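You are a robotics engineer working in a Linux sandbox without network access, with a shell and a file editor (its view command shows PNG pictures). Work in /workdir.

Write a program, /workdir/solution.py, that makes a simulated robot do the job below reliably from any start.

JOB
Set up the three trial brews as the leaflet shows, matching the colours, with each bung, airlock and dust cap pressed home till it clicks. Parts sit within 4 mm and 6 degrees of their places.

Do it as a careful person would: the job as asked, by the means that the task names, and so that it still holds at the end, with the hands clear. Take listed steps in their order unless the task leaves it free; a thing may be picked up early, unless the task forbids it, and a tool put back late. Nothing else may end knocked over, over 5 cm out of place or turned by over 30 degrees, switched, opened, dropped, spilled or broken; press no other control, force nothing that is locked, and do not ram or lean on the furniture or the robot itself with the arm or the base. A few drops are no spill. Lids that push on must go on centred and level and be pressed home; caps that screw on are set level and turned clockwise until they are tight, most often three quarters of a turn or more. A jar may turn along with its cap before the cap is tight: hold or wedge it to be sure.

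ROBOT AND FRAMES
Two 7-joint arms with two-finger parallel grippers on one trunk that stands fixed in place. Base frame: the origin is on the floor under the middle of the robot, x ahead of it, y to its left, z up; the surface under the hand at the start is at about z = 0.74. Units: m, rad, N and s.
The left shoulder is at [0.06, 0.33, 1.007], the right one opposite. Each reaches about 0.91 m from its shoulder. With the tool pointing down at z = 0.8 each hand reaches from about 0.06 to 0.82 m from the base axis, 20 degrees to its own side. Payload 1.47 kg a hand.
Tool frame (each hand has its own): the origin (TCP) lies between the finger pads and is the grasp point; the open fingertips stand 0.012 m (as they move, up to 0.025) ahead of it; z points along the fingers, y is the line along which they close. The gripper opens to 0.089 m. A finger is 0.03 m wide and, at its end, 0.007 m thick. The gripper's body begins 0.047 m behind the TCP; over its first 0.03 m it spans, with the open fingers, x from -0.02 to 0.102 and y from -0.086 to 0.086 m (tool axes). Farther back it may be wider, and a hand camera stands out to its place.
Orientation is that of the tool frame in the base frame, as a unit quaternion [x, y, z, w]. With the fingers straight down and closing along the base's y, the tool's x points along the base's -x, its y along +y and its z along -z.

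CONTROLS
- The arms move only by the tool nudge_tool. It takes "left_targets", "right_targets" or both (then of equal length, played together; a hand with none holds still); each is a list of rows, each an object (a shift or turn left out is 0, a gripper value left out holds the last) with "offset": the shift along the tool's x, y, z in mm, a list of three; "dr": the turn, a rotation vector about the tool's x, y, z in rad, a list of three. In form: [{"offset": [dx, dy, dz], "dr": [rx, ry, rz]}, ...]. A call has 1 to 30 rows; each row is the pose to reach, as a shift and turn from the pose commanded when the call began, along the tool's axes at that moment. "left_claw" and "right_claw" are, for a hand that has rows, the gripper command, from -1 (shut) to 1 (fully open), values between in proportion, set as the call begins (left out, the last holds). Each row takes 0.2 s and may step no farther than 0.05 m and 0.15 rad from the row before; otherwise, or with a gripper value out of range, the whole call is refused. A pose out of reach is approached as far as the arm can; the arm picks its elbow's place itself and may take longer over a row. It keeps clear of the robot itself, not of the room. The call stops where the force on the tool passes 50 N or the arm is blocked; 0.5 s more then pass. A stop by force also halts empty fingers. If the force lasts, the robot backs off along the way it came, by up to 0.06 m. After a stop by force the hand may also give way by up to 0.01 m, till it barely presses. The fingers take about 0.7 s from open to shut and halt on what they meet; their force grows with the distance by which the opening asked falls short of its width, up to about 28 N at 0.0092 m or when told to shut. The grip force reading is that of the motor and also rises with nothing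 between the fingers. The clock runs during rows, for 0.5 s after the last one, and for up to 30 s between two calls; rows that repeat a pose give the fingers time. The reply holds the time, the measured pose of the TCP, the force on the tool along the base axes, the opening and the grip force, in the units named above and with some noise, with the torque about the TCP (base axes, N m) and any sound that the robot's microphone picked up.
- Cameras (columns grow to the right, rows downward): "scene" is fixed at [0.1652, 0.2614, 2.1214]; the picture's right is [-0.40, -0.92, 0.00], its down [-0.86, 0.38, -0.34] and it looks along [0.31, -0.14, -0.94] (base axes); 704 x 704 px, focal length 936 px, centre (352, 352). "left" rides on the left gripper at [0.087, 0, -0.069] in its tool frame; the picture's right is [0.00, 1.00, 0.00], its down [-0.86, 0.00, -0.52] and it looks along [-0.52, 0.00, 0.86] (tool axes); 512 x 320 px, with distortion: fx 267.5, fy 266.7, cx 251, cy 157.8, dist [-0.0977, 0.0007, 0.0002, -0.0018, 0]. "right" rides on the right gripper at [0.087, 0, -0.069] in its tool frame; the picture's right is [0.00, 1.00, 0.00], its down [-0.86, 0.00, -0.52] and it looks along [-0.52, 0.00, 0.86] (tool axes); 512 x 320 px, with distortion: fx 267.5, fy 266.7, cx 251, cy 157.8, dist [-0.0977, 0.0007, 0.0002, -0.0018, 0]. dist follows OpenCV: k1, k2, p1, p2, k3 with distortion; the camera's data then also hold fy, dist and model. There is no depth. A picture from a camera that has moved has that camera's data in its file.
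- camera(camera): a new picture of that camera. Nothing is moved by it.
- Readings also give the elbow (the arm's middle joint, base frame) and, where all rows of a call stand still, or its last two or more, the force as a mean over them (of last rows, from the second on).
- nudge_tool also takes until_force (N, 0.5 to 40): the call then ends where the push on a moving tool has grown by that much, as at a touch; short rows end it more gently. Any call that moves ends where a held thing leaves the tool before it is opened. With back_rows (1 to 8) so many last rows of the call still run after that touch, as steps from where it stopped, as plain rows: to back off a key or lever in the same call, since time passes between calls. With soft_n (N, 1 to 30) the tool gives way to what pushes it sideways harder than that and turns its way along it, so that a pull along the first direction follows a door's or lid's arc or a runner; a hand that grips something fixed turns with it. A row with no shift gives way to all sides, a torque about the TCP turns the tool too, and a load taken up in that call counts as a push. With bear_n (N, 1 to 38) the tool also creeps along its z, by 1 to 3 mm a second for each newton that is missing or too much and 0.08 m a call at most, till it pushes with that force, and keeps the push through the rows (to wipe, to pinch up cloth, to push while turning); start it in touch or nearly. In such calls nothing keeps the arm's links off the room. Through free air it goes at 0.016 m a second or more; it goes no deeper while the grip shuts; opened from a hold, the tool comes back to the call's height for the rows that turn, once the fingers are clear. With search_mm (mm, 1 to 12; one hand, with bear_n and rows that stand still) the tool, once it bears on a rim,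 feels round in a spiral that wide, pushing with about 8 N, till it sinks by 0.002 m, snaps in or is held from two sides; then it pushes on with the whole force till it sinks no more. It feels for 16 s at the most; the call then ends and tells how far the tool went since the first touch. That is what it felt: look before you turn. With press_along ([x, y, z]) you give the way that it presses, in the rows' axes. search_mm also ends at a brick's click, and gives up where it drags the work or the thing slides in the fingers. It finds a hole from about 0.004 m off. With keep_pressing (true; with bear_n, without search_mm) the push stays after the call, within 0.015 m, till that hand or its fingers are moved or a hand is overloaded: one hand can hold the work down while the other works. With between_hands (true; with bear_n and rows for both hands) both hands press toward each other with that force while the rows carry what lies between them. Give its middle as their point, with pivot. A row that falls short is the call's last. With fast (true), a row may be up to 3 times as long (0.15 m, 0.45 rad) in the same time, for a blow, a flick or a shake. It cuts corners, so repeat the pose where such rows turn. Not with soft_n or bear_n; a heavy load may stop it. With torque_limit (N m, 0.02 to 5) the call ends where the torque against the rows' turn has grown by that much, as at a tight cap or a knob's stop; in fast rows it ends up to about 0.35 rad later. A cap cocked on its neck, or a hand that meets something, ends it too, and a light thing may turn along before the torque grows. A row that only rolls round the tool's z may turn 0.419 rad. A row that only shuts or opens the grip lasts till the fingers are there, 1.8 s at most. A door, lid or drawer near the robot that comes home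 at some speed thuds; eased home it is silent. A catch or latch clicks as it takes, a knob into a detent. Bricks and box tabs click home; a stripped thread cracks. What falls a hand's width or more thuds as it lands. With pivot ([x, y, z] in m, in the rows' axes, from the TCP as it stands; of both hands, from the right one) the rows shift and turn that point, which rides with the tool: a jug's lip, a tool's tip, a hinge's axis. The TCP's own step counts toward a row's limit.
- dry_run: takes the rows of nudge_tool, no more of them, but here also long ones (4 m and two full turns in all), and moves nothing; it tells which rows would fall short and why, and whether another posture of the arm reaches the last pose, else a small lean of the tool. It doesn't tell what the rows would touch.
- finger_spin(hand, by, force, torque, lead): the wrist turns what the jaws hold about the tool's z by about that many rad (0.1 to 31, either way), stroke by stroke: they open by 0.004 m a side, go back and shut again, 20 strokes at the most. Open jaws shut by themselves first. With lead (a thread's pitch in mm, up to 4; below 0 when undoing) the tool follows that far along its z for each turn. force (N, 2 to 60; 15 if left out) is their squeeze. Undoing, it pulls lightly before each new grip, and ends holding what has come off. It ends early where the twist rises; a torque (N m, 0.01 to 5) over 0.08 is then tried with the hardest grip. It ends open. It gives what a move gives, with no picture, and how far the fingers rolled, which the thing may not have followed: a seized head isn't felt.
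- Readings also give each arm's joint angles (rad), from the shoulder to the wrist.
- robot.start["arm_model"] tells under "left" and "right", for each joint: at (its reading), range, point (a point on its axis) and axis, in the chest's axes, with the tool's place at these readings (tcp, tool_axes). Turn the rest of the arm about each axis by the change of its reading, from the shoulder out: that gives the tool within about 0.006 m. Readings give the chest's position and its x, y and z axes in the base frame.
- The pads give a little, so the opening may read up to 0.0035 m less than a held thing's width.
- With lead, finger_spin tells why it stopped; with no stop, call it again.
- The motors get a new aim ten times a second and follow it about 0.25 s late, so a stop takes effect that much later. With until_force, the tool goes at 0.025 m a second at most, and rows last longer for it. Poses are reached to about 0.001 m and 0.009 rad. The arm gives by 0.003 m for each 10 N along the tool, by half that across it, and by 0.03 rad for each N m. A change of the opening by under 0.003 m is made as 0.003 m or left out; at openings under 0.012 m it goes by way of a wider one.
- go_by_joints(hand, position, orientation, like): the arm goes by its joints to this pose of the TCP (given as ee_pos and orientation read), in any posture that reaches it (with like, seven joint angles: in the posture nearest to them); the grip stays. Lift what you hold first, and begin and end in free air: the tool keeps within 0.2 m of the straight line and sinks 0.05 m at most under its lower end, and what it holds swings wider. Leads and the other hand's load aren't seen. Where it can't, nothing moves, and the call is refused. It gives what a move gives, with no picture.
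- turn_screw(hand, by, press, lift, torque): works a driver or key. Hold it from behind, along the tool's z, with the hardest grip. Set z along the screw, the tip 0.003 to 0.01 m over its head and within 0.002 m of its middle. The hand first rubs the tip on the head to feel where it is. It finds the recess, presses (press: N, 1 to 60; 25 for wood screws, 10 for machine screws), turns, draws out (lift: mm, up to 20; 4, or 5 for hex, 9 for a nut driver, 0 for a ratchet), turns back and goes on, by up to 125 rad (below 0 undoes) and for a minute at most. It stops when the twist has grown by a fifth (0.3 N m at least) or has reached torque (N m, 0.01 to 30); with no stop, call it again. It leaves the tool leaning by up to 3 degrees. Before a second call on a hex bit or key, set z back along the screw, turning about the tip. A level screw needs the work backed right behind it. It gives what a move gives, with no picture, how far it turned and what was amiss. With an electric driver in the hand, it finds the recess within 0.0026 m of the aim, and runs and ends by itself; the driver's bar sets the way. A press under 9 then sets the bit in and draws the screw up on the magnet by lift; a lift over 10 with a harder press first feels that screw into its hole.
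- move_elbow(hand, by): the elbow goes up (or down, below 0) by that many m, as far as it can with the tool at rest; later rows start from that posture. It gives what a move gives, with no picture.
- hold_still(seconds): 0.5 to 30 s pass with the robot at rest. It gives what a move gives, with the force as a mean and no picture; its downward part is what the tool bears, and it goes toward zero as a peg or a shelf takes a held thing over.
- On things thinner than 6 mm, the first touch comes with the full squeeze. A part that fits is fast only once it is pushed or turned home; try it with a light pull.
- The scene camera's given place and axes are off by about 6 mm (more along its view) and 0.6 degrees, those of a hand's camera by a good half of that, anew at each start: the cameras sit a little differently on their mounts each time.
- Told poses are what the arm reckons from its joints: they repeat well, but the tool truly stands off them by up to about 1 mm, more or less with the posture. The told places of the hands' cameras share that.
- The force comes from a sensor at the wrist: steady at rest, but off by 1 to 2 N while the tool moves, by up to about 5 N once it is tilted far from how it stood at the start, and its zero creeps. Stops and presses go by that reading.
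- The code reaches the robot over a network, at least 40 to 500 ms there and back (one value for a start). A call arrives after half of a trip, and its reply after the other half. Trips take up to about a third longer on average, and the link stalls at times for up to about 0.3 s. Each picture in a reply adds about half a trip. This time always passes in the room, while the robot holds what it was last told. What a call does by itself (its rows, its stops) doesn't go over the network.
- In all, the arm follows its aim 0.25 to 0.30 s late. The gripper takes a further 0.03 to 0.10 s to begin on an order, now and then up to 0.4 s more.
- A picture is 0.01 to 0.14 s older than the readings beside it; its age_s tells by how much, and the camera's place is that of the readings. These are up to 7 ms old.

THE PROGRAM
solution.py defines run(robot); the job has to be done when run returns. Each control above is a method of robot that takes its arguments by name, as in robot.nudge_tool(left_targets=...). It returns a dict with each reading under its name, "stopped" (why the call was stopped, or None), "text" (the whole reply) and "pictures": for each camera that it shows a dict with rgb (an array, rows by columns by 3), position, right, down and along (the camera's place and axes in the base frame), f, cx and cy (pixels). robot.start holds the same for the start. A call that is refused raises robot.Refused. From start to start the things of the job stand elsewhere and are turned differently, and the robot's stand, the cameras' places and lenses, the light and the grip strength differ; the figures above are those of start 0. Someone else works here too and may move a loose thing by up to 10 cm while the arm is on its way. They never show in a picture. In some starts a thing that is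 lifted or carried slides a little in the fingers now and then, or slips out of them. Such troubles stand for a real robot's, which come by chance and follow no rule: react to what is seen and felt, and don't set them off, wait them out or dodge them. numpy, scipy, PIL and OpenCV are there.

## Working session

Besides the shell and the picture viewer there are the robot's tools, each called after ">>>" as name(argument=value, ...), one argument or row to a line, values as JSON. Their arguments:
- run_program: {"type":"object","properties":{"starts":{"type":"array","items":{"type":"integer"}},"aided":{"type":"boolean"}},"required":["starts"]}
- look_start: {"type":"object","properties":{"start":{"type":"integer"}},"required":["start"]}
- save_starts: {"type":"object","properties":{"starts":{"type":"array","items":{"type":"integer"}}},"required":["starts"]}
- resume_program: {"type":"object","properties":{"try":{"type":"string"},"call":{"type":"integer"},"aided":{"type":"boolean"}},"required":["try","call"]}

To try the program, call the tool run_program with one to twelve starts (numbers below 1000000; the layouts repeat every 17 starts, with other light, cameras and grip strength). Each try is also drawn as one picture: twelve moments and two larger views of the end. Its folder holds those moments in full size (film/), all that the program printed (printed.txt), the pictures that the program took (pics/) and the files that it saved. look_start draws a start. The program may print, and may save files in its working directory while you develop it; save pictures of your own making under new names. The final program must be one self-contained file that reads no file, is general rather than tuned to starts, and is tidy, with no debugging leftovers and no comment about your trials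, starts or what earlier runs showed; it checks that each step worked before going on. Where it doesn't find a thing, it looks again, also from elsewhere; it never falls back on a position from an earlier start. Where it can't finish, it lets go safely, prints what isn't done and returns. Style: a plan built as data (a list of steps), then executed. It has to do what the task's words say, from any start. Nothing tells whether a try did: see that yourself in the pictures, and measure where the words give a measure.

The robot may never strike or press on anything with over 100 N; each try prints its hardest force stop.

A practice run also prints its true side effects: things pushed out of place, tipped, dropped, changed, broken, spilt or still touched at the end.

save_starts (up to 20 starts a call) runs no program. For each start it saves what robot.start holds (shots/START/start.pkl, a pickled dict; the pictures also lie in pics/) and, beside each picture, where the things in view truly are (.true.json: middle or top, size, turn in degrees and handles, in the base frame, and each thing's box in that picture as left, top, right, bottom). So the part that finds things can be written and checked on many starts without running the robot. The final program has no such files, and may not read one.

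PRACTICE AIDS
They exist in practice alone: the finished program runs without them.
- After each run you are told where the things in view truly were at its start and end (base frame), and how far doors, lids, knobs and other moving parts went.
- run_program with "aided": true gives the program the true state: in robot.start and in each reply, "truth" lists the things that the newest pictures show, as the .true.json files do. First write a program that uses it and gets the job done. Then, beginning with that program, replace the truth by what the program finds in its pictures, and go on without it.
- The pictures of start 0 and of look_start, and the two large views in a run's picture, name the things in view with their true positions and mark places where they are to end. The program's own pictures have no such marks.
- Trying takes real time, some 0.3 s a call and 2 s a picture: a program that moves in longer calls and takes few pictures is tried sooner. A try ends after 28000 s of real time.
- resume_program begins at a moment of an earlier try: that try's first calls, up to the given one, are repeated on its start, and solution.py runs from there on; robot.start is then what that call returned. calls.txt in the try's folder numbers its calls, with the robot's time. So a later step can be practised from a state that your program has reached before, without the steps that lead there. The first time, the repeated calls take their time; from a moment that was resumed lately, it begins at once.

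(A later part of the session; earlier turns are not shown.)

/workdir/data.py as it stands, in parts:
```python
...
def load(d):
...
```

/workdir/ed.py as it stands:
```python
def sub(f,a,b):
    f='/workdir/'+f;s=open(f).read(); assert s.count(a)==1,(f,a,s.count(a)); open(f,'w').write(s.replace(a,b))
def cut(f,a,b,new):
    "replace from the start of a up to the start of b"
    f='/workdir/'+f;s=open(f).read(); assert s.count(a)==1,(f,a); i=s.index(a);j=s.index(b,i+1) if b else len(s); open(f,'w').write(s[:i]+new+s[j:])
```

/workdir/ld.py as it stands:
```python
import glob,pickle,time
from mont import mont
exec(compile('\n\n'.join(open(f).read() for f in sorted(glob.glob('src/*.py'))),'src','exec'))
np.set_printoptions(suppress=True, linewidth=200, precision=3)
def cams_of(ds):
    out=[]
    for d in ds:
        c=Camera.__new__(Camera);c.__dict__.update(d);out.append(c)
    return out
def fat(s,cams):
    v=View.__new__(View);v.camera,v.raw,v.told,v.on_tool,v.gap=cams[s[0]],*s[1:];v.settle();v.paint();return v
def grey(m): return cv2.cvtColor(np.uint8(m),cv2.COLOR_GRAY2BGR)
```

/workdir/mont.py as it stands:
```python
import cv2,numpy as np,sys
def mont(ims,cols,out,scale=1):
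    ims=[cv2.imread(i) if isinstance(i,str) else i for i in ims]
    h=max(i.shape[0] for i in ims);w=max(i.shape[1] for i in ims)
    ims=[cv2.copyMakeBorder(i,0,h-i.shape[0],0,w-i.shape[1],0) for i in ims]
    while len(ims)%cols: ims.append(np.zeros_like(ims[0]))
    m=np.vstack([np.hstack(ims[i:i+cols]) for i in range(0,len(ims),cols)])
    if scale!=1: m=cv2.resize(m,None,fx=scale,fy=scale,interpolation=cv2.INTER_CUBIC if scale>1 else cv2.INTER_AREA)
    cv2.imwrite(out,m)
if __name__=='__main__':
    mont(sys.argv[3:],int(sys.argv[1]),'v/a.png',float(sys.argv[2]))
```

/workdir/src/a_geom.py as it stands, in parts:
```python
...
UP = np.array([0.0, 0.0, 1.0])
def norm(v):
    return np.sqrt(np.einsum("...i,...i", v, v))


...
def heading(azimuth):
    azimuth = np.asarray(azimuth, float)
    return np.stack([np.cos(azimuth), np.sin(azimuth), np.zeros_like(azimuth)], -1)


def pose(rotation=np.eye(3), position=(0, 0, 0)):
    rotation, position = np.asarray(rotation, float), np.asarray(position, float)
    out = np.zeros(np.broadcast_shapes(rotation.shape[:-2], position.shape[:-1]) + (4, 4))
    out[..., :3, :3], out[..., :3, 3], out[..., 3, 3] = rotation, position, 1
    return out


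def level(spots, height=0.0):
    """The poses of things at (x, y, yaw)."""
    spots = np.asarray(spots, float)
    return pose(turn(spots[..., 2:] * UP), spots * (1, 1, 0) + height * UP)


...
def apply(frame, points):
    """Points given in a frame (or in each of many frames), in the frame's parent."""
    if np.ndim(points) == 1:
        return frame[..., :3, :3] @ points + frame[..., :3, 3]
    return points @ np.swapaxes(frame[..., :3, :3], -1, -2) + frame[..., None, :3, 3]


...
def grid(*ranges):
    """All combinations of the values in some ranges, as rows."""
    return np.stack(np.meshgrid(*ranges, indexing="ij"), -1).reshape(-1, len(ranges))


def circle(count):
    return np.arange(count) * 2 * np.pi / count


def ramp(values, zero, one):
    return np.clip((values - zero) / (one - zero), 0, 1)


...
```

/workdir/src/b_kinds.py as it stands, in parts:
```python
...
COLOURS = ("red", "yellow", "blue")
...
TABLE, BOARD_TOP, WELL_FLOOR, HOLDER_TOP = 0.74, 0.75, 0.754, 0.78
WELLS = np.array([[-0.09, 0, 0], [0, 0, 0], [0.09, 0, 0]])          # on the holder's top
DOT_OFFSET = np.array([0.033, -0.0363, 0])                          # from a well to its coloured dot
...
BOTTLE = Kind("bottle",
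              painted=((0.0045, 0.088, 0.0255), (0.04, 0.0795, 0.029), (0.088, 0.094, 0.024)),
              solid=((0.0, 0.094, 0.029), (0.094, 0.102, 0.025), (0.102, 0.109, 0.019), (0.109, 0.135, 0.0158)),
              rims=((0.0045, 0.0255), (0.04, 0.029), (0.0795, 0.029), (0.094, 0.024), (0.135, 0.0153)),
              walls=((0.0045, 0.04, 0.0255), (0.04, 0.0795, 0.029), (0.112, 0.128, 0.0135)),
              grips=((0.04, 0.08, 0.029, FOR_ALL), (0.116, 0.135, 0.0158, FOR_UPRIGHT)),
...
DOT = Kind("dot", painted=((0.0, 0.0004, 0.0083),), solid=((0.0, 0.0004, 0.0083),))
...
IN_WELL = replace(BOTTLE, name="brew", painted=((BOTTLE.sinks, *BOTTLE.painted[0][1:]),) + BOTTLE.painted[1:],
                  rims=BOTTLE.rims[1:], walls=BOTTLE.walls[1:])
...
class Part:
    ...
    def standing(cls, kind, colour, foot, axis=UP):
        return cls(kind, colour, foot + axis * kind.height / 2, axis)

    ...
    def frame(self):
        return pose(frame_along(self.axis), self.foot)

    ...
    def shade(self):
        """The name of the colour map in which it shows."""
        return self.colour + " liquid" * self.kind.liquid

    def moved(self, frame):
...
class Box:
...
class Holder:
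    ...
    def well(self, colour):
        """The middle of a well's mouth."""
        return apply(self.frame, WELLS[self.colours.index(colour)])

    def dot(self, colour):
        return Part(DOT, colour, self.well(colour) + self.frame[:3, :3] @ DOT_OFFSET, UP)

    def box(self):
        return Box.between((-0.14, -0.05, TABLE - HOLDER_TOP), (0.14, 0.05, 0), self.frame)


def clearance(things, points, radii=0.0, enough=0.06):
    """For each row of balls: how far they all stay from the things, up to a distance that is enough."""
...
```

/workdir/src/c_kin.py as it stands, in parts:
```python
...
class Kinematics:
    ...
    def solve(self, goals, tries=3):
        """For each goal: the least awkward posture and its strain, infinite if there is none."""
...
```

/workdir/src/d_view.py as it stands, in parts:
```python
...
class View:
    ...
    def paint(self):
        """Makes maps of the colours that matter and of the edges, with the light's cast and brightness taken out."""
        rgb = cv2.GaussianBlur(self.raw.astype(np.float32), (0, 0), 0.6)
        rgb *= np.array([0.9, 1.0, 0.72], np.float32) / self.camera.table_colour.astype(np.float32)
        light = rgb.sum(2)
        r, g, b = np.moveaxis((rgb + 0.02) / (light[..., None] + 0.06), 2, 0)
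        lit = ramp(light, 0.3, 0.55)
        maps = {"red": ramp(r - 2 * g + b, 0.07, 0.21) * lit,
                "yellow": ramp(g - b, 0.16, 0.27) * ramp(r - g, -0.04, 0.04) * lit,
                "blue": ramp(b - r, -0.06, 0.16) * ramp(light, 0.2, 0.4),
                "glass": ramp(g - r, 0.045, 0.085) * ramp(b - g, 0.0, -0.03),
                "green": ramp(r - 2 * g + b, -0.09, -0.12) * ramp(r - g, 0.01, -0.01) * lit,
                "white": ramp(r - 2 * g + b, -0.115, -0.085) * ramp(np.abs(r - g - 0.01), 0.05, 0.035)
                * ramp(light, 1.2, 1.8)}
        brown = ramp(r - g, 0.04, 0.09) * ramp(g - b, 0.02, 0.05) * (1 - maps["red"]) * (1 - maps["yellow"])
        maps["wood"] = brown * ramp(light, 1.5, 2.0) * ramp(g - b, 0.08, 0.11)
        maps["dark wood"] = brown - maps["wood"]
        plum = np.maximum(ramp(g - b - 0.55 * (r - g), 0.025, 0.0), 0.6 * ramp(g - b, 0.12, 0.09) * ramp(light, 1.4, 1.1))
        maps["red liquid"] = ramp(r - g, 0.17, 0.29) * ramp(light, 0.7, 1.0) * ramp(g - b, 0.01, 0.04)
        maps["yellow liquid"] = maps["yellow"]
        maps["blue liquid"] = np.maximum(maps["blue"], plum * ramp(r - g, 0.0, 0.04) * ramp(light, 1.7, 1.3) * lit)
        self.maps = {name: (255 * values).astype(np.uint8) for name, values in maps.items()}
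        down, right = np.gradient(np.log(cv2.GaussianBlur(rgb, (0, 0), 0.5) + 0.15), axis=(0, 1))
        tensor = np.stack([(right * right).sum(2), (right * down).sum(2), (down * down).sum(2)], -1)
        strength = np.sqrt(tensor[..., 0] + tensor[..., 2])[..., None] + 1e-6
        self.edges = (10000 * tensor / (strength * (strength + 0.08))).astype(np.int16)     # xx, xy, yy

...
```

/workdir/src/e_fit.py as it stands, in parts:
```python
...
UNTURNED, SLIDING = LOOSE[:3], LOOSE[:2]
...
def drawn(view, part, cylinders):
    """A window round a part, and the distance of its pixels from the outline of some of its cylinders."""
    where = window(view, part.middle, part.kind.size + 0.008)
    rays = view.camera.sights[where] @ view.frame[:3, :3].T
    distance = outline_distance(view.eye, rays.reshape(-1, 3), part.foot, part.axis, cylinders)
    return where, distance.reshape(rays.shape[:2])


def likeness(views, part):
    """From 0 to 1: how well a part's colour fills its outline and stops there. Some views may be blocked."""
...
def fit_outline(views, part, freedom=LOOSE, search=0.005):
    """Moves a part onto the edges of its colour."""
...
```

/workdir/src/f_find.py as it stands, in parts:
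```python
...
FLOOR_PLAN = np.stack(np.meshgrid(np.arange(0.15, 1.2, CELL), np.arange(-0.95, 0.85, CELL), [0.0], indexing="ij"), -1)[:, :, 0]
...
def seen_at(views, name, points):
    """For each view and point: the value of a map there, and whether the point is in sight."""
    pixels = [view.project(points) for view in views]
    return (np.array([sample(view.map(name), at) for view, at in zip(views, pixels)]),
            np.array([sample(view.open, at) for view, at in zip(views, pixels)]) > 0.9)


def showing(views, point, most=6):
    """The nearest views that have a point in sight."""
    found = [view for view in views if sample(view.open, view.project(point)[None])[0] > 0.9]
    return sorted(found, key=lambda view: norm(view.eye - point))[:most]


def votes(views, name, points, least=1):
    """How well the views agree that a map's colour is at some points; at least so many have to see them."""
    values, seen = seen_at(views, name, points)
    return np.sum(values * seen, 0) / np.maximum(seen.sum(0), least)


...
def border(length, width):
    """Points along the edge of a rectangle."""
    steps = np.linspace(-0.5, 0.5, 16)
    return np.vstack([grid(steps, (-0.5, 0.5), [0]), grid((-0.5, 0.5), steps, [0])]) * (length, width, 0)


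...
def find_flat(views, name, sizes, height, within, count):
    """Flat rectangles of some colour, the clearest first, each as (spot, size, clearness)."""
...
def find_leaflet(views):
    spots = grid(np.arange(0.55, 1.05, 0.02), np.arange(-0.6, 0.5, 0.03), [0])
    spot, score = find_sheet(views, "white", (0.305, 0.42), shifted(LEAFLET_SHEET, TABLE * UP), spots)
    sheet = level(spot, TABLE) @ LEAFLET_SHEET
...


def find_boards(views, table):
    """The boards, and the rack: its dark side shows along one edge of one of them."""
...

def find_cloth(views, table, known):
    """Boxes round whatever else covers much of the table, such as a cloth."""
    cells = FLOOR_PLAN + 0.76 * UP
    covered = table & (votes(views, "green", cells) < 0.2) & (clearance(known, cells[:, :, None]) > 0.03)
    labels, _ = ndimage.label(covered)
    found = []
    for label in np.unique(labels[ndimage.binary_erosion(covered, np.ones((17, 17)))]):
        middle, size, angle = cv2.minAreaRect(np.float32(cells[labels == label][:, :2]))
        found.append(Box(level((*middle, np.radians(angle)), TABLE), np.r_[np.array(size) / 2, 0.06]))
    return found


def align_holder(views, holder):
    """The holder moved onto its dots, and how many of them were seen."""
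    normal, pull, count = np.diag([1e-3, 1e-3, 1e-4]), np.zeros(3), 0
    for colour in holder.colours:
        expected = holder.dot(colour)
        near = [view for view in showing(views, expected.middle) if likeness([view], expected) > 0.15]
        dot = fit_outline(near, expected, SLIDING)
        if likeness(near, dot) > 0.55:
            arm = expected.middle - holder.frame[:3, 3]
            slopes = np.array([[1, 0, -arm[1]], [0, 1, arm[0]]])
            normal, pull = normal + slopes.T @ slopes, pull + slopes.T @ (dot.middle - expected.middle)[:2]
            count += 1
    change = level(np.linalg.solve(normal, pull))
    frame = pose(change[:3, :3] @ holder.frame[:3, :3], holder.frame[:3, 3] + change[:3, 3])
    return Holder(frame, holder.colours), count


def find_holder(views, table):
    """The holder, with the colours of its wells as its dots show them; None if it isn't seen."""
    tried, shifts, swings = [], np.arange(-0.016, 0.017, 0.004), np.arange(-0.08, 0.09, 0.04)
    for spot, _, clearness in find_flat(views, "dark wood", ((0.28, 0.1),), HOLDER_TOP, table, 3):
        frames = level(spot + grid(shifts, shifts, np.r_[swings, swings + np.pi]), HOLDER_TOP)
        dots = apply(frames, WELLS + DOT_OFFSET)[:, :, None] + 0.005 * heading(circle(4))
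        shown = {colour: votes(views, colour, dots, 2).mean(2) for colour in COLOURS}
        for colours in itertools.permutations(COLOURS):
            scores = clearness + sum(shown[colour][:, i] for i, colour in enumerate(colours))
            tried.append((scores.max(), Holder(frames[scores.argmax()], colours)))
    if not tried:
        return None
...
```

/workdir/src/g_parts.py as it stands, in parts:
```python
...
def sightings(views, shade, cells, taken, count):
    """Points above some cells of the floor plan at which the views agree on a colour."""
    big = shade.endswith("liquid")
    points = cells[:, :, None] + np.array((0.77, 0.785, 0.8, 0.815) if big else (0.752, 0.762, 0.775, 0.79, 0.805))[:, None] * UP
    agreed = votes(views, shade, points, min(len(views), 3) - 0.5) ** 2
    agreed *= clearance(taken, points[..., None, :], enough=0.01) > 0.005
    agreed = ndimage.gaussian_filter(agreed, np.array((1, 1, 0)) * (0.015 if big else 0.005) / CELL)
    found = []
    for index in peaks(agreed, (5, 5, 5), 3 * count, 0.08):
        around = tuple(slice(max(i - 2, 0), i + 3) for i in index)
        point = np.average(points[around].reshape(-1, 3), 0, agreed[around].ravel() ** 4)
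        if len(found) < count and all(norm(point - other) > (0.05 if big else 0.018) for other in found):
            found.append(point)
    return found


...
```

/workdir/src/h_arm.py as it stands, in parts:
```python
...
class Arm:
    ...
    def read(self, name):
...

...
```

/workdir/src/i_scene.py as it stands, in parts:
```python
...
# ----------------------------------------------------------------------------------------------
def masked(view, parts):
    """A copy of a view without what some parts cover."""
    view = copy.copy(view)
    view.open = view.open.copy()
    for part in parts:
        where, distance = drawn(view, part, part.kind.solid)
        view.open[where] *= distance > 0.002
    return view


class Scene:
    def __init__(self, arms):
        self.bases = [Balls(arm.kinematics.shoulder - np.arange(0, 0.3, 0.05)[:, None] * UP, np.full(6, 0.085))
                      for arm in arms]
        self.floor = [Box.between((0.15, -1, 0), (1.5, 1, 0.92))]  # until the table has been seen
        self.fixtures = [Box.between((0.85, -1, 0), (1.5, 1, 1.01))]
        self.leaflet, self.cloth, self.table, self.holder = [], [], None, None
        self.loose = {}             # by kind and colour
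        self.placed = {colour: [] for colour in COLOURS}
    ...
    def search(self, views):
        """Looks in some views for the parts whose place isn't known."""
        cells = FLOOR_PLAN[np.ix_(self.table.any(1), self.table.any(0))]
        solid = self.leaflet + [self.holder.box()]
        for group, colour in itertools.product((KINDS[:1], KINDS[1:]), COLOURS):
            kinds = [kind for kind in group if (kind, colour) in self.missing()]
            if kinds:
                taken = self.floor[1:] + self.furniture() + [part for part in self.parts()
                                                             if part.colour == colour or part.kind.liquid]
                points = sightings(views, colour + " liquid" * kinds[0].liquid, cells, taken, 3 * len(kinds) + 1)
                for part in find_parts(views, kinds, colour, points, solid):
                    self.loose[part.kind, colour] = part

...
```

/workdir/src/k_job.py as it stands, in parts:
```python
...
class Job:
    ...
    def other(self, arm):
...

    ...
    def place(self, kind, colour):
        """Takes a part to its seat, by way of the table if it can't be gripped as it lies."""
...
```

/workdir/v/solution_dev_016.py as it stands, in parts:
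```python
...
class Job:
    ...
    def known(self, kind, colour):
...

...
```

View /workdir/v/a.png

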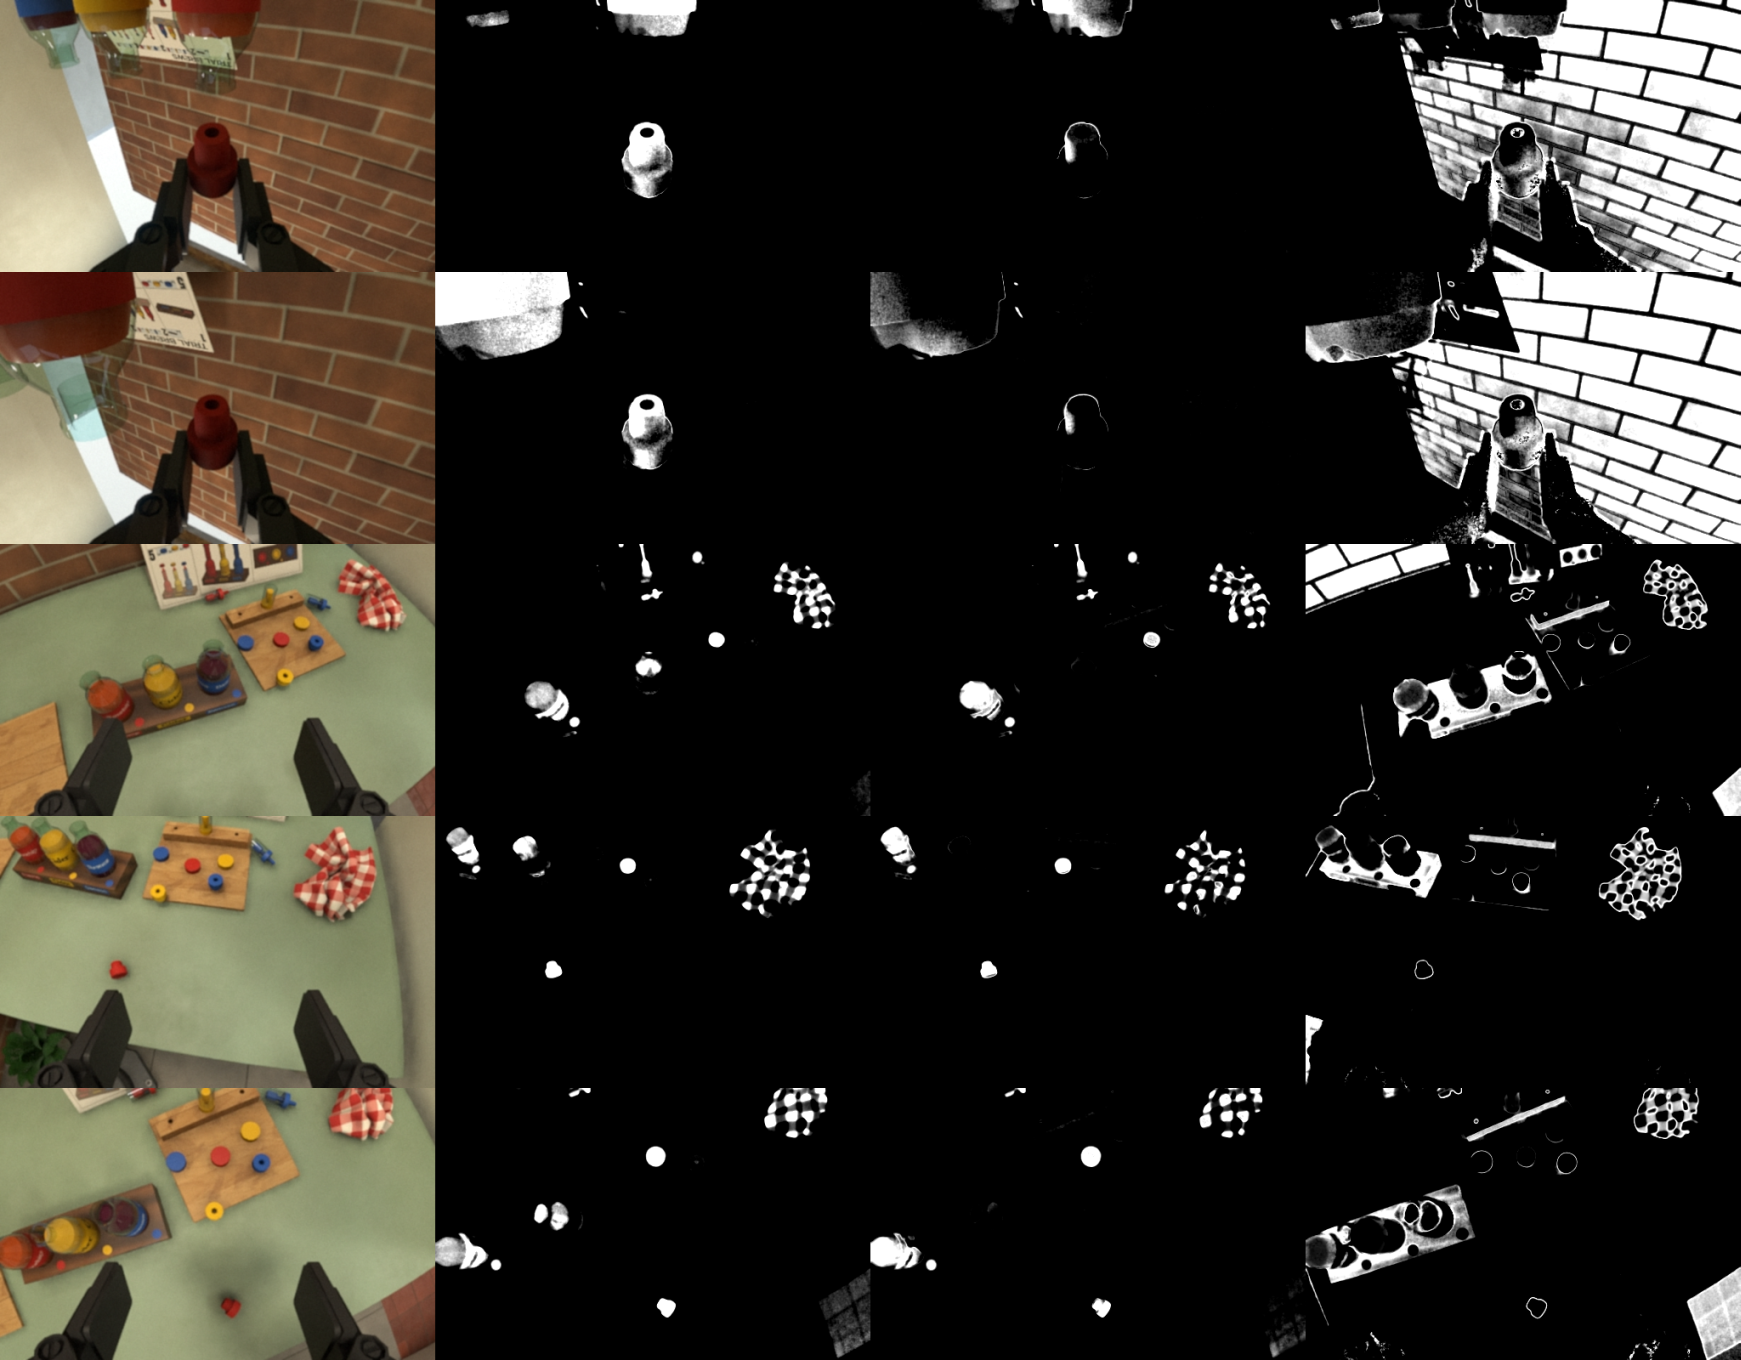

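```bash
cd /workdir && awk '$1>=556 && $1<=600' runs/019_start3/calls.log | grep -v go_by | cut -c1-170; awk '$1>=834 && $1<=840' runs/019_start3/calls.log | cut -c1-170
```

```text
556 1045.6 nudge_tool right 3 [-12.1, 1.2, 54.7] {} -> [0.6709, -0.0706, 0.9371] F[0.0, -0.3, -0.4] M[0.04, -0.02, 0.02] gap 0.0307  
557 1046.5 nudge_tool right 1 [-0.2, -1.6, -0.1] {} -> [0.6704, -0.0688, 0.9369] F[0.0, -0.1, -0.1] M[0.02, 0.0, 0.02] gap 0.0307  
558 1048.5 nudge_tool right 9 [-5.1, 0.4, 24.2] {'until_force': 6} -> [0.6718, -0.0694, 0.9283] F[0.4, -0.3, -0.3] M[0.02, -0.06, 0.03] gap 0.0307 stopped in row 7 (right
559 1049.5 nudge_tool right 1 [-0.9, 0.0, 3.9] {} -> [0.6715, -0.0692, 0.9291] F[0.1, -0.5, 4.0] M[-0.02, -0.03, 0.0] gap 0.0307  
560 1050.4 nudge_tool right 1 [-0.8, 0.2, 3.9] {} -> [0.6721, -0.0693, 0.9279] F[-0.7, -1.2, 7.8] M[-0.02, -0.02, 0.01] gap 0.0307  
561 1051.3 nudge_tool right 1 [-1.4, 0.4, 3.8] {} -> [0.672, -0.0697, 0.9244] F[0.8, -0.9, 7.5] M[0.02, -0.07, 0.02] gap 0.0307  
562 1052.2 nudge_tool right 1 [-0.9, 0.0, 3.9] {} -> [0.6721, -0.0696, 0.9243] F[-1.1, -2.2, 12.0] M[-0.03, -0.02, 0.03] gap 0.0307  
563 1053.1 nudge_tool right 1 [-1.5, 0.5, 3.8] {} -> [0.6721, -0.0696, 0.9239] F[-2.5, -1.9, 16.0] M[-0.06, 0.03, 0.02] gap 0.0307  
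564 1054.0 nudge_tool right 1 [-1.9, 0.4, 3.7] {} -> [0.6722, -0.0696, 0.9235] F[-2.1, -2.1, 19.6] M[-0.01, -0.01, 0.02] gap 0.0307  
565 1055.0 nudge_tool right 1 [-1.9, 0.5, 3.7] {} -> [0.6724, -0.0696, 0.9225] F[-1.3, -2.0, 23.0] M[0.0, -0.06, 0.0] gap 0.0307  
566 1055.9 nudge_tool right 1 [-1.8, 0.4, 3.7] {} -> [0.6719, -0.0697, 0.9203] F[1.0, -0.7, 24.0] M[-0.02, -0.12, -0.02] gap 0.0307  
567 1056.8 nudge_tool right 1 [-0.8, 0.0, 3.9] {} -> [0.672, -0.0695, 0.9165] F[1.3, -0.7, 23.6] M[0.0, -0.12, -0.01] gap 0.0307  
568 1057.8 nudge_tool right 1 [-0.8, 0.1, 3.9] {} -> [0.6717, -0.0694, 0.9118] F[1.1, -0.7, 23.8] M[0.02, -0.14, 0.01] gap 0.0307  
569 1058.7 nudge_tool right 1 [-0.6, 0.2, 4.0] {} -> [0.672, -0.0693, 0.9117] F[-2.7, -2.4, 28.6] M[-0.07, 0.03, 0.01] gap 0.0307  
570 1059.7 nudge_tool right 1 [-1.9, 0.7, 3.7] {} -> [0.6718, -0.0695, 0.9116] F[-1.6, -0.9, 32.5] M[-0.06, 0.03, -0.17] gap 0.0307  
571 1060.8 nudge_tool right 2 [9.6, -2.8, -25.1] {} -> [0.6718, -0.0685, 0.9119] F[1.6, 0.7, 4.9] M[0.21, -0.19, -0.01] gap 0.0307  
574 1063.8 nudge_tool right 1 [0, 0, 0] {'right_claw': 0.03370786516853941} -> [0.6715, -0.0687, 0.9118] F[-0.4, 0.0, -0.1] M[0.0, -0.06, 0.02] gap 0.0464  
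575 1065.2 nudge_tool right 3 [15.1, -0.3, -73.5] {} -> [0.6703, -0.0689, 0.9817] F[-0.1, 0.0, -0.6] M[0.0, -0.03, 0.0] gap 0.0464  
585 1076.6 nudge_tool right 1 [0, 0, 0] {'right_claw': -0.5056179775280899} -> [0.588, -0.1436, 0.9767] F[-0.3, 0.2, -0.4] M[-0.03, -0.07, 0.02] gap 0.0224  
588 1082.5 nudge_tool right 3 [0.6, 0.8, 53.1] {} -> [0.6732, -0.0698, 0.9508] F[-0.2, -0.1, 0.3] M[0.01, -0.02, 0.0] gap 0.0224  
589 1083.4 nudge_tool right 1 [1.0, 0.2, 0.7] {} -> [0.6747, -0.0707, 0.9494] F[-0.1, 0.1, 0.0] M[0.0, -0.02, 0.0] gap 0.0224  
590 1084.5 nudge_tool right 1 [-0.5, -0.7, -0.7] {} -> [0.6744, -0.0695, 0.9504] F[0.1, -0.2, 0.0] M[0.04, 0.02, 0.0] gap 0.0224  
591 1086.8 nudge_tool right 7 [-0.2, 0.5, 26.3] {'until_force': 6} -> [0.6745, -0.07, 0.9325] F[-0.8, -0.3, 0.7] M[0.02, -0.01, 0.02] gap 0.0224 stopped in row 7 (right h
592 1087.7 nudge_tool right 1 [0.0, 0.0, 4.0] {} -> [0.6746, -0.0698, 0.9322] F[-1.5, -0.7, 4.6] M[0.06, 0.01, 0.01] gap 0.0224  
593 1088.7 nudge_tool right 1 [-0.3, 0.3, 4.0] {} -> [0.6744, -0.0697, 0.9321] F[-1.7, -1.0, 9.5] M[0.07, 0.02, 0.01] gap 0.0224  
594 1089.8 nudge_tool right 1 [-0.2, 0.4, 4.0] {} -> [0.6747, -0.0693, 0.9321] F[-2.3, -0.6, 14.2] M[0.08, 0.04, 0.02] gap 0.023  
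595 1090.7 nudge_tool right 1 [-0.6, 0.5, 4.0] {} -> [0.6748, -0.0695, 0.9321] F[-2.9, -0.5, 18.4] M[0.06, 0.1, 0.0] gap 0.0224  
596 1091.7 nudge_tool right 1 [-0.8, 0.4, 4.0] {} -> [0.6748, -0.069, 0.932] F[-2.3, -0.3, 22.0] M[0.12, 0.09, -0.04] gap 0.0227  
597 1092.6 nudge_tool right 1 [-0.7, 0.6, 4.0] {} -> [0.6746, -0.0695, 0.9318] F[-2.1, -0.2, 26.5] M[0.13, 0.09, -0.01] gap 0.0227  
598 1093.7 nudge_tool right 1 [-0.5, 0.3, 4.0] {} -> [0.6741, -0.0695, 0.9284] F[-0.8, 0.2, 1.1] M[-0.02, 0.02, 0.0] gap 0.0218 stopped in row 1 (right hand): the force o
599 1094.6 nudge_tool right 1 [0.0, 0.0, 0.0] {} -> [0.6741, -0.0696, 0.9284] F[-0.7, 0.1, 0.9] M[0.03, 0.03, 0.0] gap 0.0218  
600 1096.0 nudge_tool right 3 [0.3, -0.5, -75.0] {} -> [0.6745, -0.0699, 1.0026] F[-0.2, -0.3, -0.5] M[0.05, -0.02, 0.01] gap 0.0218  
834 1496.8 nudge_tool right 9 [24.2, -0.2, 4.9] {'until_force': 6} -> [0.6717, 0.0296, 0.9195] F[0.3, -0.1, -4.5] M[0.05, -0.01, -0.03] gap 0.0314 stopped in row 7 (right
835 1498.6 nudge_tool right 1 [3.9, 0.1, 0.8] {} -> [0.6718, 0.0308, 0.9193] F[0.7, 1.2, 3.4] M[-0.03, -0.11, -0.06] gap 0.0314  
836 1499.5 nudge_tool right 1 [3.9, -0.2, 1.0] {} -> [0.6718, 0.0308, 0.919] F[-0.9, 1.2, 7.7] M[-0.05, -0.19, -0.03] gap 0.0314  
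837 1500.4 nudge_tool right 1 [4.0, -0.5, 0.6] {} -> [0.6722, 0.031, 0.9185] F[-0.4, 1.4, 10.8] M[-0.06, -0.28, -0.03] gap 0.0314  
838 1501.3 nudge_tool right 1 [4.0, -0.5, 0.5] {} -> [0.6719, 0.0306, 0.9175] F[-1.7, 0.9, 15.0] M[-0.13, -0.26, -0.06] gap 0.0314  
839 1502.3 nudge_tool right 1 [4.0, -0.6, 0.3] {} -> [0.6719, 0.0306, 0.9144] F[0.2, 1.9, 14.8] M[-0.04, -0.27, -0.04] gap 0.0314  snap
840 1503.2 nudge_tool right 1 [-12.5, 2.3, -2.2] {} -> [0.6718, 0.0307, 0.9144] F[2.2, 1.3, 1.6] M[0.18, -0.32, 0.0] gap 0.0307  
```

```bash
cd /workdir && cat > q2.py <<'EOF'
exec(open('ld.py').read())
KEEP,SURV,C=pickle.load(open('s3.pkl','rb'));cams=cams_of(C)
table=SURV[1][4];H=Holder(*SURV[1][3])
vs=[fat(s,cams) for s in SURV[0][1]]
boards=find_boards(vs,table);leaf=find_leaflet(vs)
for S in SURV:
    vs=[fat(s,cams) for s in S[1]]
    l=find_leaflet(vs)
    print(S[0],len(vs),l and l[0].frame[:3,3],[(b.frame[:2,3],b.half[:2]) for b in find_cloth(vs,table,boards[:2]+leaf+[H.box()])])
EOF
python3 q2.py
```

```text
39 12 [ 1.074 -0.349  0.822] [(array([ 0.741, -0.675]), array([0.087, 0.123]))]
220 10 [ 1.073 -0.348  0.822] [(array([ 0.72 , -0.695]), array([0.105, 0.39 ])), (array([ 0.749, -0.669]), array([0.09 , 0.128])), (array([0.875, 0.23 ]), array([0.335, 0.235]))]
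254 9 [ 1.074 -0.345  0.822] [(array([ 0.72 , -0.598]), array([0.203, 0.39 ])), (array([0.72, 0.23]), array([0.335, 0.39 ])), (array([ 0.75 , -0.668]), array([0.089, 0.129]))]
290 9 [ 1.074 -0.348  0.822] [(array([ 0.746, -0.671]), array([0.087, 0.13 ]))]
359 9 [ 1.074 -0.347  0.822] [(array([ 0.72, -0.46]), array([0.34, 0.39]))]
387 7 [ 1.074 -0.348  0.822] [(array([0.72 , 0.212]), array([0.352, 0.39 ])), (array([ 0.749, -0.67 ]), array([0.09 , 0.131]))]
423 9 [ 1.074 -0.347  0.822] [(array([ 0.72 , -0.425]), array([0.375, 0.39 ])), (array([0.928, 0.23 ]), array([0.335, 0.183]))]
457 8 [ 1.073 -0.347  0.822] [(array([ 0.748, -0.668]), array([0.089, 0.127]))]
487 8 [ 1.073 -0.347  0.822] [(array([ 0.72 , -0.637]), array([0.163, 0.39 ])), (array([ 0.75, -0.67]), array([0.087, 0.13 ]))]
523 10 [ 1.074 -0.348  0.822] [(array([ 0.72 , -0.683]), array([0.39 , 0.117]))]
671 10 [ 1.074 -0.348  0.822] [(array([ 0.72, -0.48]), array([0.32, 0.39])), (array([0.72, 0.23]), array([0.335, 0.39 ])), (array([ 0.747, -0.67 ]), array([0.088, 0.127]))]
702 8 [ 1.075 -0.348  0.822] [(array([ 0.72 , -0.423]), array([0.377, 0.39 ])), (array([ 0.749, -0.667]), array([0.087, 0.13 ])), (array([0.898, 0.23 ]), array([0.335, 0.213]))]
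```

```bash
cd /workdir && cat ed.py && cat > e.py <<'EOF'
from ed import *
# shades
sub('src/b_kinds.py','''        return self.colour + " liquid" * self.kind.liquid
''','''        return f"{self.colour} {self.kind.name}" if self.kind.liquid else self.colour
''')
sub('src/d_view.py','''        maps["red liquid"] = ramp(r - g, 0.17, 0.29) * ramp(light, 0.7, 1.0) * ramp(g - b, 0.01, 0.04)
        maps["yellow liquid"] = maps["yellow"]
        maps["blue liquid"] = np.maximum(maps["blue"], plum * ramp(r - g, 0.0, 0.04) * ramp(light, 1.7, 1.3) * lit)
''','''        maps["red bottle"] = ramp(r - g, 0.17, 0.29) * ramp(light, 0.7, 1.0) * ramp(g - b, 0.01, 0.04)
        maps["yellow bottle"] = maps["yellow"]
        maps["blue bottle"] = np.maximum(maps["blue"], plum * ramp(r - g, 0.0, 0.04) * ramp(light, 1.7, 1.3) * lit)
        maps.update({f"{colour} brew": np.maximum(maps[colour], maps[f"{colour} bottle"]) for colour in COLOURS})
''')
sub('src/g_parts.py','shade.endswith("liquid")','shade.endswith("bottle")')
sub('src/i_scene.py','colour + " liquid" * kinds[0].liquid','colour + " bottle" * kinds[0].liquid')
# holder
sub('src/b_kinds.py','''    def box(self):
''','''    def content(self, shape, colour):
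        return Part.standing(shape, colour, self.well(colour) - BOTTLE.sinks * UP)

    def box(self):
''')
s=open('src/f_find.py').read()
s=s[:s.index('def find_cloth')]+'''def find_cloth(views, table, known):
    """Boxes round whatever else covers much of the table, such as a cloth."""
    cells = FLOOR_PLAN + 0.76 * UP
    green, seen = seen_at(views, "green", cells)
    covered = table & (np.sum(green * seen, 0) < 0.2 * seen.sum(0)) & (clearance(known, cells[:, :, None]) > 0.03)
    labels, _ = ndimage.label(covered)
    found = []
    for label in np.unique(labels[ndimage.binary_erosion(covered, np.ones((17, 17)))]):
        middle, size, angle = cv2.minAreaRect(np.float32(cells[labels == label][:, :2]))
        if max(size) < 0.4:
            found.append(Box(level((*middle, np.radians(angle)), TABLE), np.r_[np.array(size) / 2, 0.06]))
    return found


def masked(view, parts):
    """A copy of a view without what some parts cover."""
    view = copy.copy(view)
    view.open = view.open.copy()
    for part in parts:
        where, distance = drawn(view, part, part.kind.solid)
        view.open[where] *= distance > 0.002
    return view


def unblocked(view, part, others):
    """A copy of a view without those of some other parts that stand before a part."""
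    return masked(view, [other for other in others
                         if norm((other.middle - view.eye)[:2]) < norm((part.middle - view.eye)[:2])])


def align_holder(views, holder, filled):
    """The holder moved onto its dots and onto the bottles in its filled wells; None unless two of these are seen."""
    bottles = [holder.content(IN_WELL, colour) for colour in filled]
    normal, pull, count = np.diag([1e-4, 1e-4, 1e-5]), np.zeros(3), 0
    for expected in [holder.dot(colour) for colour in COLOURS] + bottles:
        near = [unblocked(view, expected, bottles) for view in showing(views, expected.middle)]
        near = [view for view in near if likeness([view], expected) > 0.15]
        mark = fit_outline(near, expected, SLIDING)
        if likeness(near, mark) > 0.55:
            arm, weight = expected.middle - holder.frame[:3, 3], 1 if mark.kind == DOT else 0.02
            slopes = np.array([[1, 0, -arm[1]], [0, 1, arm[0]]])
            normal, pull = normal + weight * slopes.T @ slopes, pull + weight * slopes.T @ (mark.middle - expected.middle)[:2]
            count += 1
    change = level(np.linalg.solve(normal, pull))
    frame = pose(change[:3, :3] @ holder.frame[:3, :3], holder.frame[:3, 3] + change[:3, 3])
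    return Holder(frame, holder.colours) if count >= 2 else None


def find_holder(views, table, known, filled):
    """The holder, with the colours of its wells as its dots show them. One that is known is sought round its last place."""
    def scores(spots):
        frames = level(spots, HOLDER_TOP)
        inside, outside = (votes(views, "dark wood", apply(frames, border(0.28 + by, 0.1 + by)[::2]), 2).mean(1)
                           for by in (-0.02, 0.02))
        dots, labels = (apply(frames, WELLS + offset)[:, :, None] + radius * heading(circle(4))
                        for offset, radius in ((DOT_OFFSET, 0.005), (0.035 * UP, 0.02)))
        shown = {colour: votes(views, colour, dots, 2).mean(2) for colour in COLOURS}
        for colour in filled:
            shown[colour] += votes(views, f"{colour} brew", labels, 2).mean(2)
        return np.array([inside - outside + sum(shown[colour][:, i] for i, colour in enumerate(order)) for order in orders])

    if known:
        shifts, orders = np.arange(-0.14, 0.15, 0.02), [known.colours]
        spots = np.r_[known.frame[:2, 3], np.arctan2(*known.frame[1::-1, 0])] + grid(shifts, shifts, np.arange(-0.9, 1, 0.15))
        spots = spots[np.argsort(-scores(spots)[0])[:6]]
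    else:
        orders = list(itertools.permutations(COLOURS))
        spots = [spot + flip * UP for spot, _, _ in find_flat(views, "dark wood", ((0.28, 0.1),), HOLDER_TOP, table, 3)
                 for flip in (0, np.pi)]
    if not len(spots):
        return None
    shifts = np.arange(-0.016, 0.017, 0.004)
    spots = np.concatenate([spot + grid(shifts, shifts, np.arange(-0.08, 0.09, 0.04)) for spot in spots])
    order, best = divmod(scores(spots).argmax(), len(spots))
    return align_holder(views, Holder(level(spots[best], HOLDER_TOP), orders[order]), filled)
'''
open('src/f_find.py','w').write(s)
cut('src/i_scene.py','def masked','class Scene','')
EOF
python3 e.py; sed -n 1,12p src/i_scene.py; cat tscene.py data.py | head -80
```

```text
def sub(f,a,b):
    f='/workdir/'+f;s=open(f).read(); assert s.count(a)==1,(f,a,s.count(a)); open(f,'w').write(s.replace(a,b))
def cut(f,a,b,new):
    "replace from the start of a up to the start of b"
    f='/workdir/'+f;s=open(f).read(); assert s.count(a)==1,(f,a); i=s.index(a);j=s.index(b,i+1) if b else len(s); open(f,'w').write(s[:i]+new+s[j:])
# ----------------------------------------------------------------------------------------------
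# What is known of the table
# ----------------------------------------------------------------------------------------------
class Scene:
    def __init__(self, arms):
        self.bases = [Balls(arm.kinematics.shoulder - np.arange(0, 0.3, 0.05)[:, None] * UP, np.full(6, 0.085))
                      for arm in arms]
        self.floor = [Box.between((0.15, -1, 0), (1.5, 1, 0.92))]  # until the table has been seen
        self.fixtures = [Box.between((0.85, -1, 0), (1.5, 1, 1.01))]
        self.leaflet, self.cloth, self.table, self.holder = [], [], None, None
        self.loose = {}             # by kind and colour
        self.placed = {colour: [] for colour in COLOURS}
exec(open('data.py').read())
class Fake:
    Refused=KeyError
def describe(r):
    if r is None: return None
    T=r.tool;return f"{r.arm.hand[0]} fam{r.hold.family} c{r.cost:.1f}(h{r.hold.cost:.1f}) lean{np.degrees(angle_between(T[:3,2],-UP)):.0f} az{np.degrees(np.arctan2(T[1,2],T[0,2])):.0f} op{r.opening*1000:.0f}"
def getjob(d):
    s=int(d.split('start')[1]);f=Fake();f.start=pickle.load(open(f'shots/{s}/start.pkl','rb'))
    job=Job(f);cams,views,truth=ready(d);sc=job.scene
    import os
    fn=f'v/scene{s}.pkl'
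    if os.path.exists(fn):
        P=pickle.load(open(fn,'rb'));sc.search=lambda v:None;sc.take_in(views);del sc.search
        for k,c,m,a in P: sc.loose[KINDS[k],c]=Part(KINDS[k],c,m,a)
    else:
        sc.take_in(views)
        if not sc.missing(): pickle.dump([(KINDS.index(p.kind),p.colour,p.middle,p.axis) for p in sc.loose.values()],open(fn,'wb'))
    for a in job.arms: a.readings[a.hand+'_joint angles']=a.parked
    return job,views,truth
import pickle,glob,sys,time
from scipy.optimize import least_squares
from mont import mont
for f in sorted(glob.glob('src/*.py')): exec(compile(open(f).read(),f,'exec'))
np.set_printoptions(suppress=True,linewidth=200,precision=4)
def load(d):
    log=pickle.load(open(d+'/log.pkl','rb'));cams={};views=[];truth={}
    for e in log:
        h=e['hand'];r=e['read'];T=pose(Rotation.from_quat(r[h+'_orientation']).as_matrix(),r[h+'_ee_pos'])
        if h not in cams: cams[h]=Camera(e['pic'],T)
        v=View(cams[h],e['pic'],T,r[h+'_finger_gap']);v.hand=h;views.append(v)
        for t in (e.get('truth') or []): truth[(t['name'],tuple(t['centre']))]=t
    for h,c in cams.items():
        M=np.array([np.linalg.inv(v.tool)@v.told for v in views if v.hand==h])
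        c.on_tool=pose(Rotation.from_matrix(M[:,:3,:3]).mean().as_matrix(),M[:,:3,3].mean(0))
    for v in views: v.tool=v.told@np.linalg.inv(v.camera.on_tool)
    return cams,views,list(truth.values())
RUNS=[f'runs/006_start{s}' for s in (0,1,2,3,4,6,8,11,12,14)]
def calib(d,cams,views):
    x=pickle.load(open('cal.pkl','rb'))[d]
    for k,c in enumerate(cams.values()): c.error=x[6*k:6*k+6].copy()
    for v in views: v.settle()
def paint(cams,views):
    for h,c in cams.items():
        px=np.concatenate([w.raw[w.open>0][::7] for w in views if w.hand==h]).astype(float)
        g=(px[:,1]>px[:,0]*0.95)&(px[:,1]>px[:,2]*1.15)&(px[:,1]>60);c.table_colour=np.median(px[g],0)
    for v in views: v.paint()
def ready(d):
    cams,views,truth=load(d);calib(d,cams,views);paint(cams,views);return cams,views,truth
KN={'trial bottle':BOTTLE,'bored bung':BUNG,'airlock':AIRLOCK,'dust cap':CAP}
def overlay(v,parts,centre,r,size=300,solid=False):
    p=v.project(centre);half=r*267/norm(centre-v.eye);S=size/2/half
    M=np.array([[S,0,size/2-S*p[0]],[0,S,size/2-S*p[1]]]);im=cv2.warpAffine(v.raw[...,::-1].copy(),M,(size,size),flags=cv2.INTER_CUBIC)
    g=(np.indices((size,size))[::-1].reshape(2,-1).T-M[:,2])/S;rays=v.rays(g)
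    for pt in parts:
        for cyl,col in ((pt.kind.painted,(255,255,255)),(pt.kind.solid,(255,255,0)))[:1+solid]:
            m=(outline_distance(v.eye,rays,pt.foot,pt.axis,cyl).reshape(size,size)<0).astype('u1')
            e=(m-cv2.erode(m,np.ones((3,3))))>0;e&=(np.indices(e.shape).sum(0)%4<2);im[e]=col
    return im
def close0():
    cams,views,truth=load(RUNS[0]);calib(RUNS[0],cams,views)
    extra=[]
    for c in pickle.load(open('runs/004_start0/log.pkl','rb')):
        (h,p),=c['pictures'].items();v=View(cams[h],p,Camera.told(p)@np.linalg.inv(cams[h].on_tool),.0888);v.hand=h;extra.append(v)
    paint(cams,views+extra);return cams,views,extra,truth
def fits(d):
    K={k.name:k for k in KN.values()}
    return [(Part(K[n],c,m,a),t) for n,c,m,a,t in pickle.load(open('fits.pkl','rb'))[d]]
def close10():
    cams,views,truth=load('runs/005_start10');calibrate(views);ex=[]
    for n in ('008','009','010','011','012','013'):
        for i,e in enumerate(pickle.load(open(f'runs/{n}_start10/log.pkl','rb'))):
            h=e['hand'];v=View(cams[h],e['pic'],Camera.told(e['pic'])@np.linalg.inv(cams[h].on_tool),e['read'][h+'_finger_gap']);v.hand=h;v.truth=e['truth'];v.name=f'{n}.{i}';v.paint();ex.append(v)
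    for v in views: v.paint()
    return cams,views,ex
def eov(v,parts,centre,r,size=300,gain=1):
    p=v.project(centre);half=r*267/norm(centre-v.eye);S=size/2/half
    M=np.array([[S,0,size/2-S*p[0]],[0,S,size/2-S*p[1]]]);im=cv2.warpAffine(cv2.convertScaleAbs(v.raw[...,::-1].copy(),alpha=gain),M,(size,size),flags=cv2.INTER_CUBIC)
    for pt in parts:
        P,px,n=edges_of(v,pt)
        for q in px@M[:,:2].T+M[:,2]: cv2.circle(im,(int(round(q[0])),int(round(q[1]))),1,(255,255,255),-1)
```

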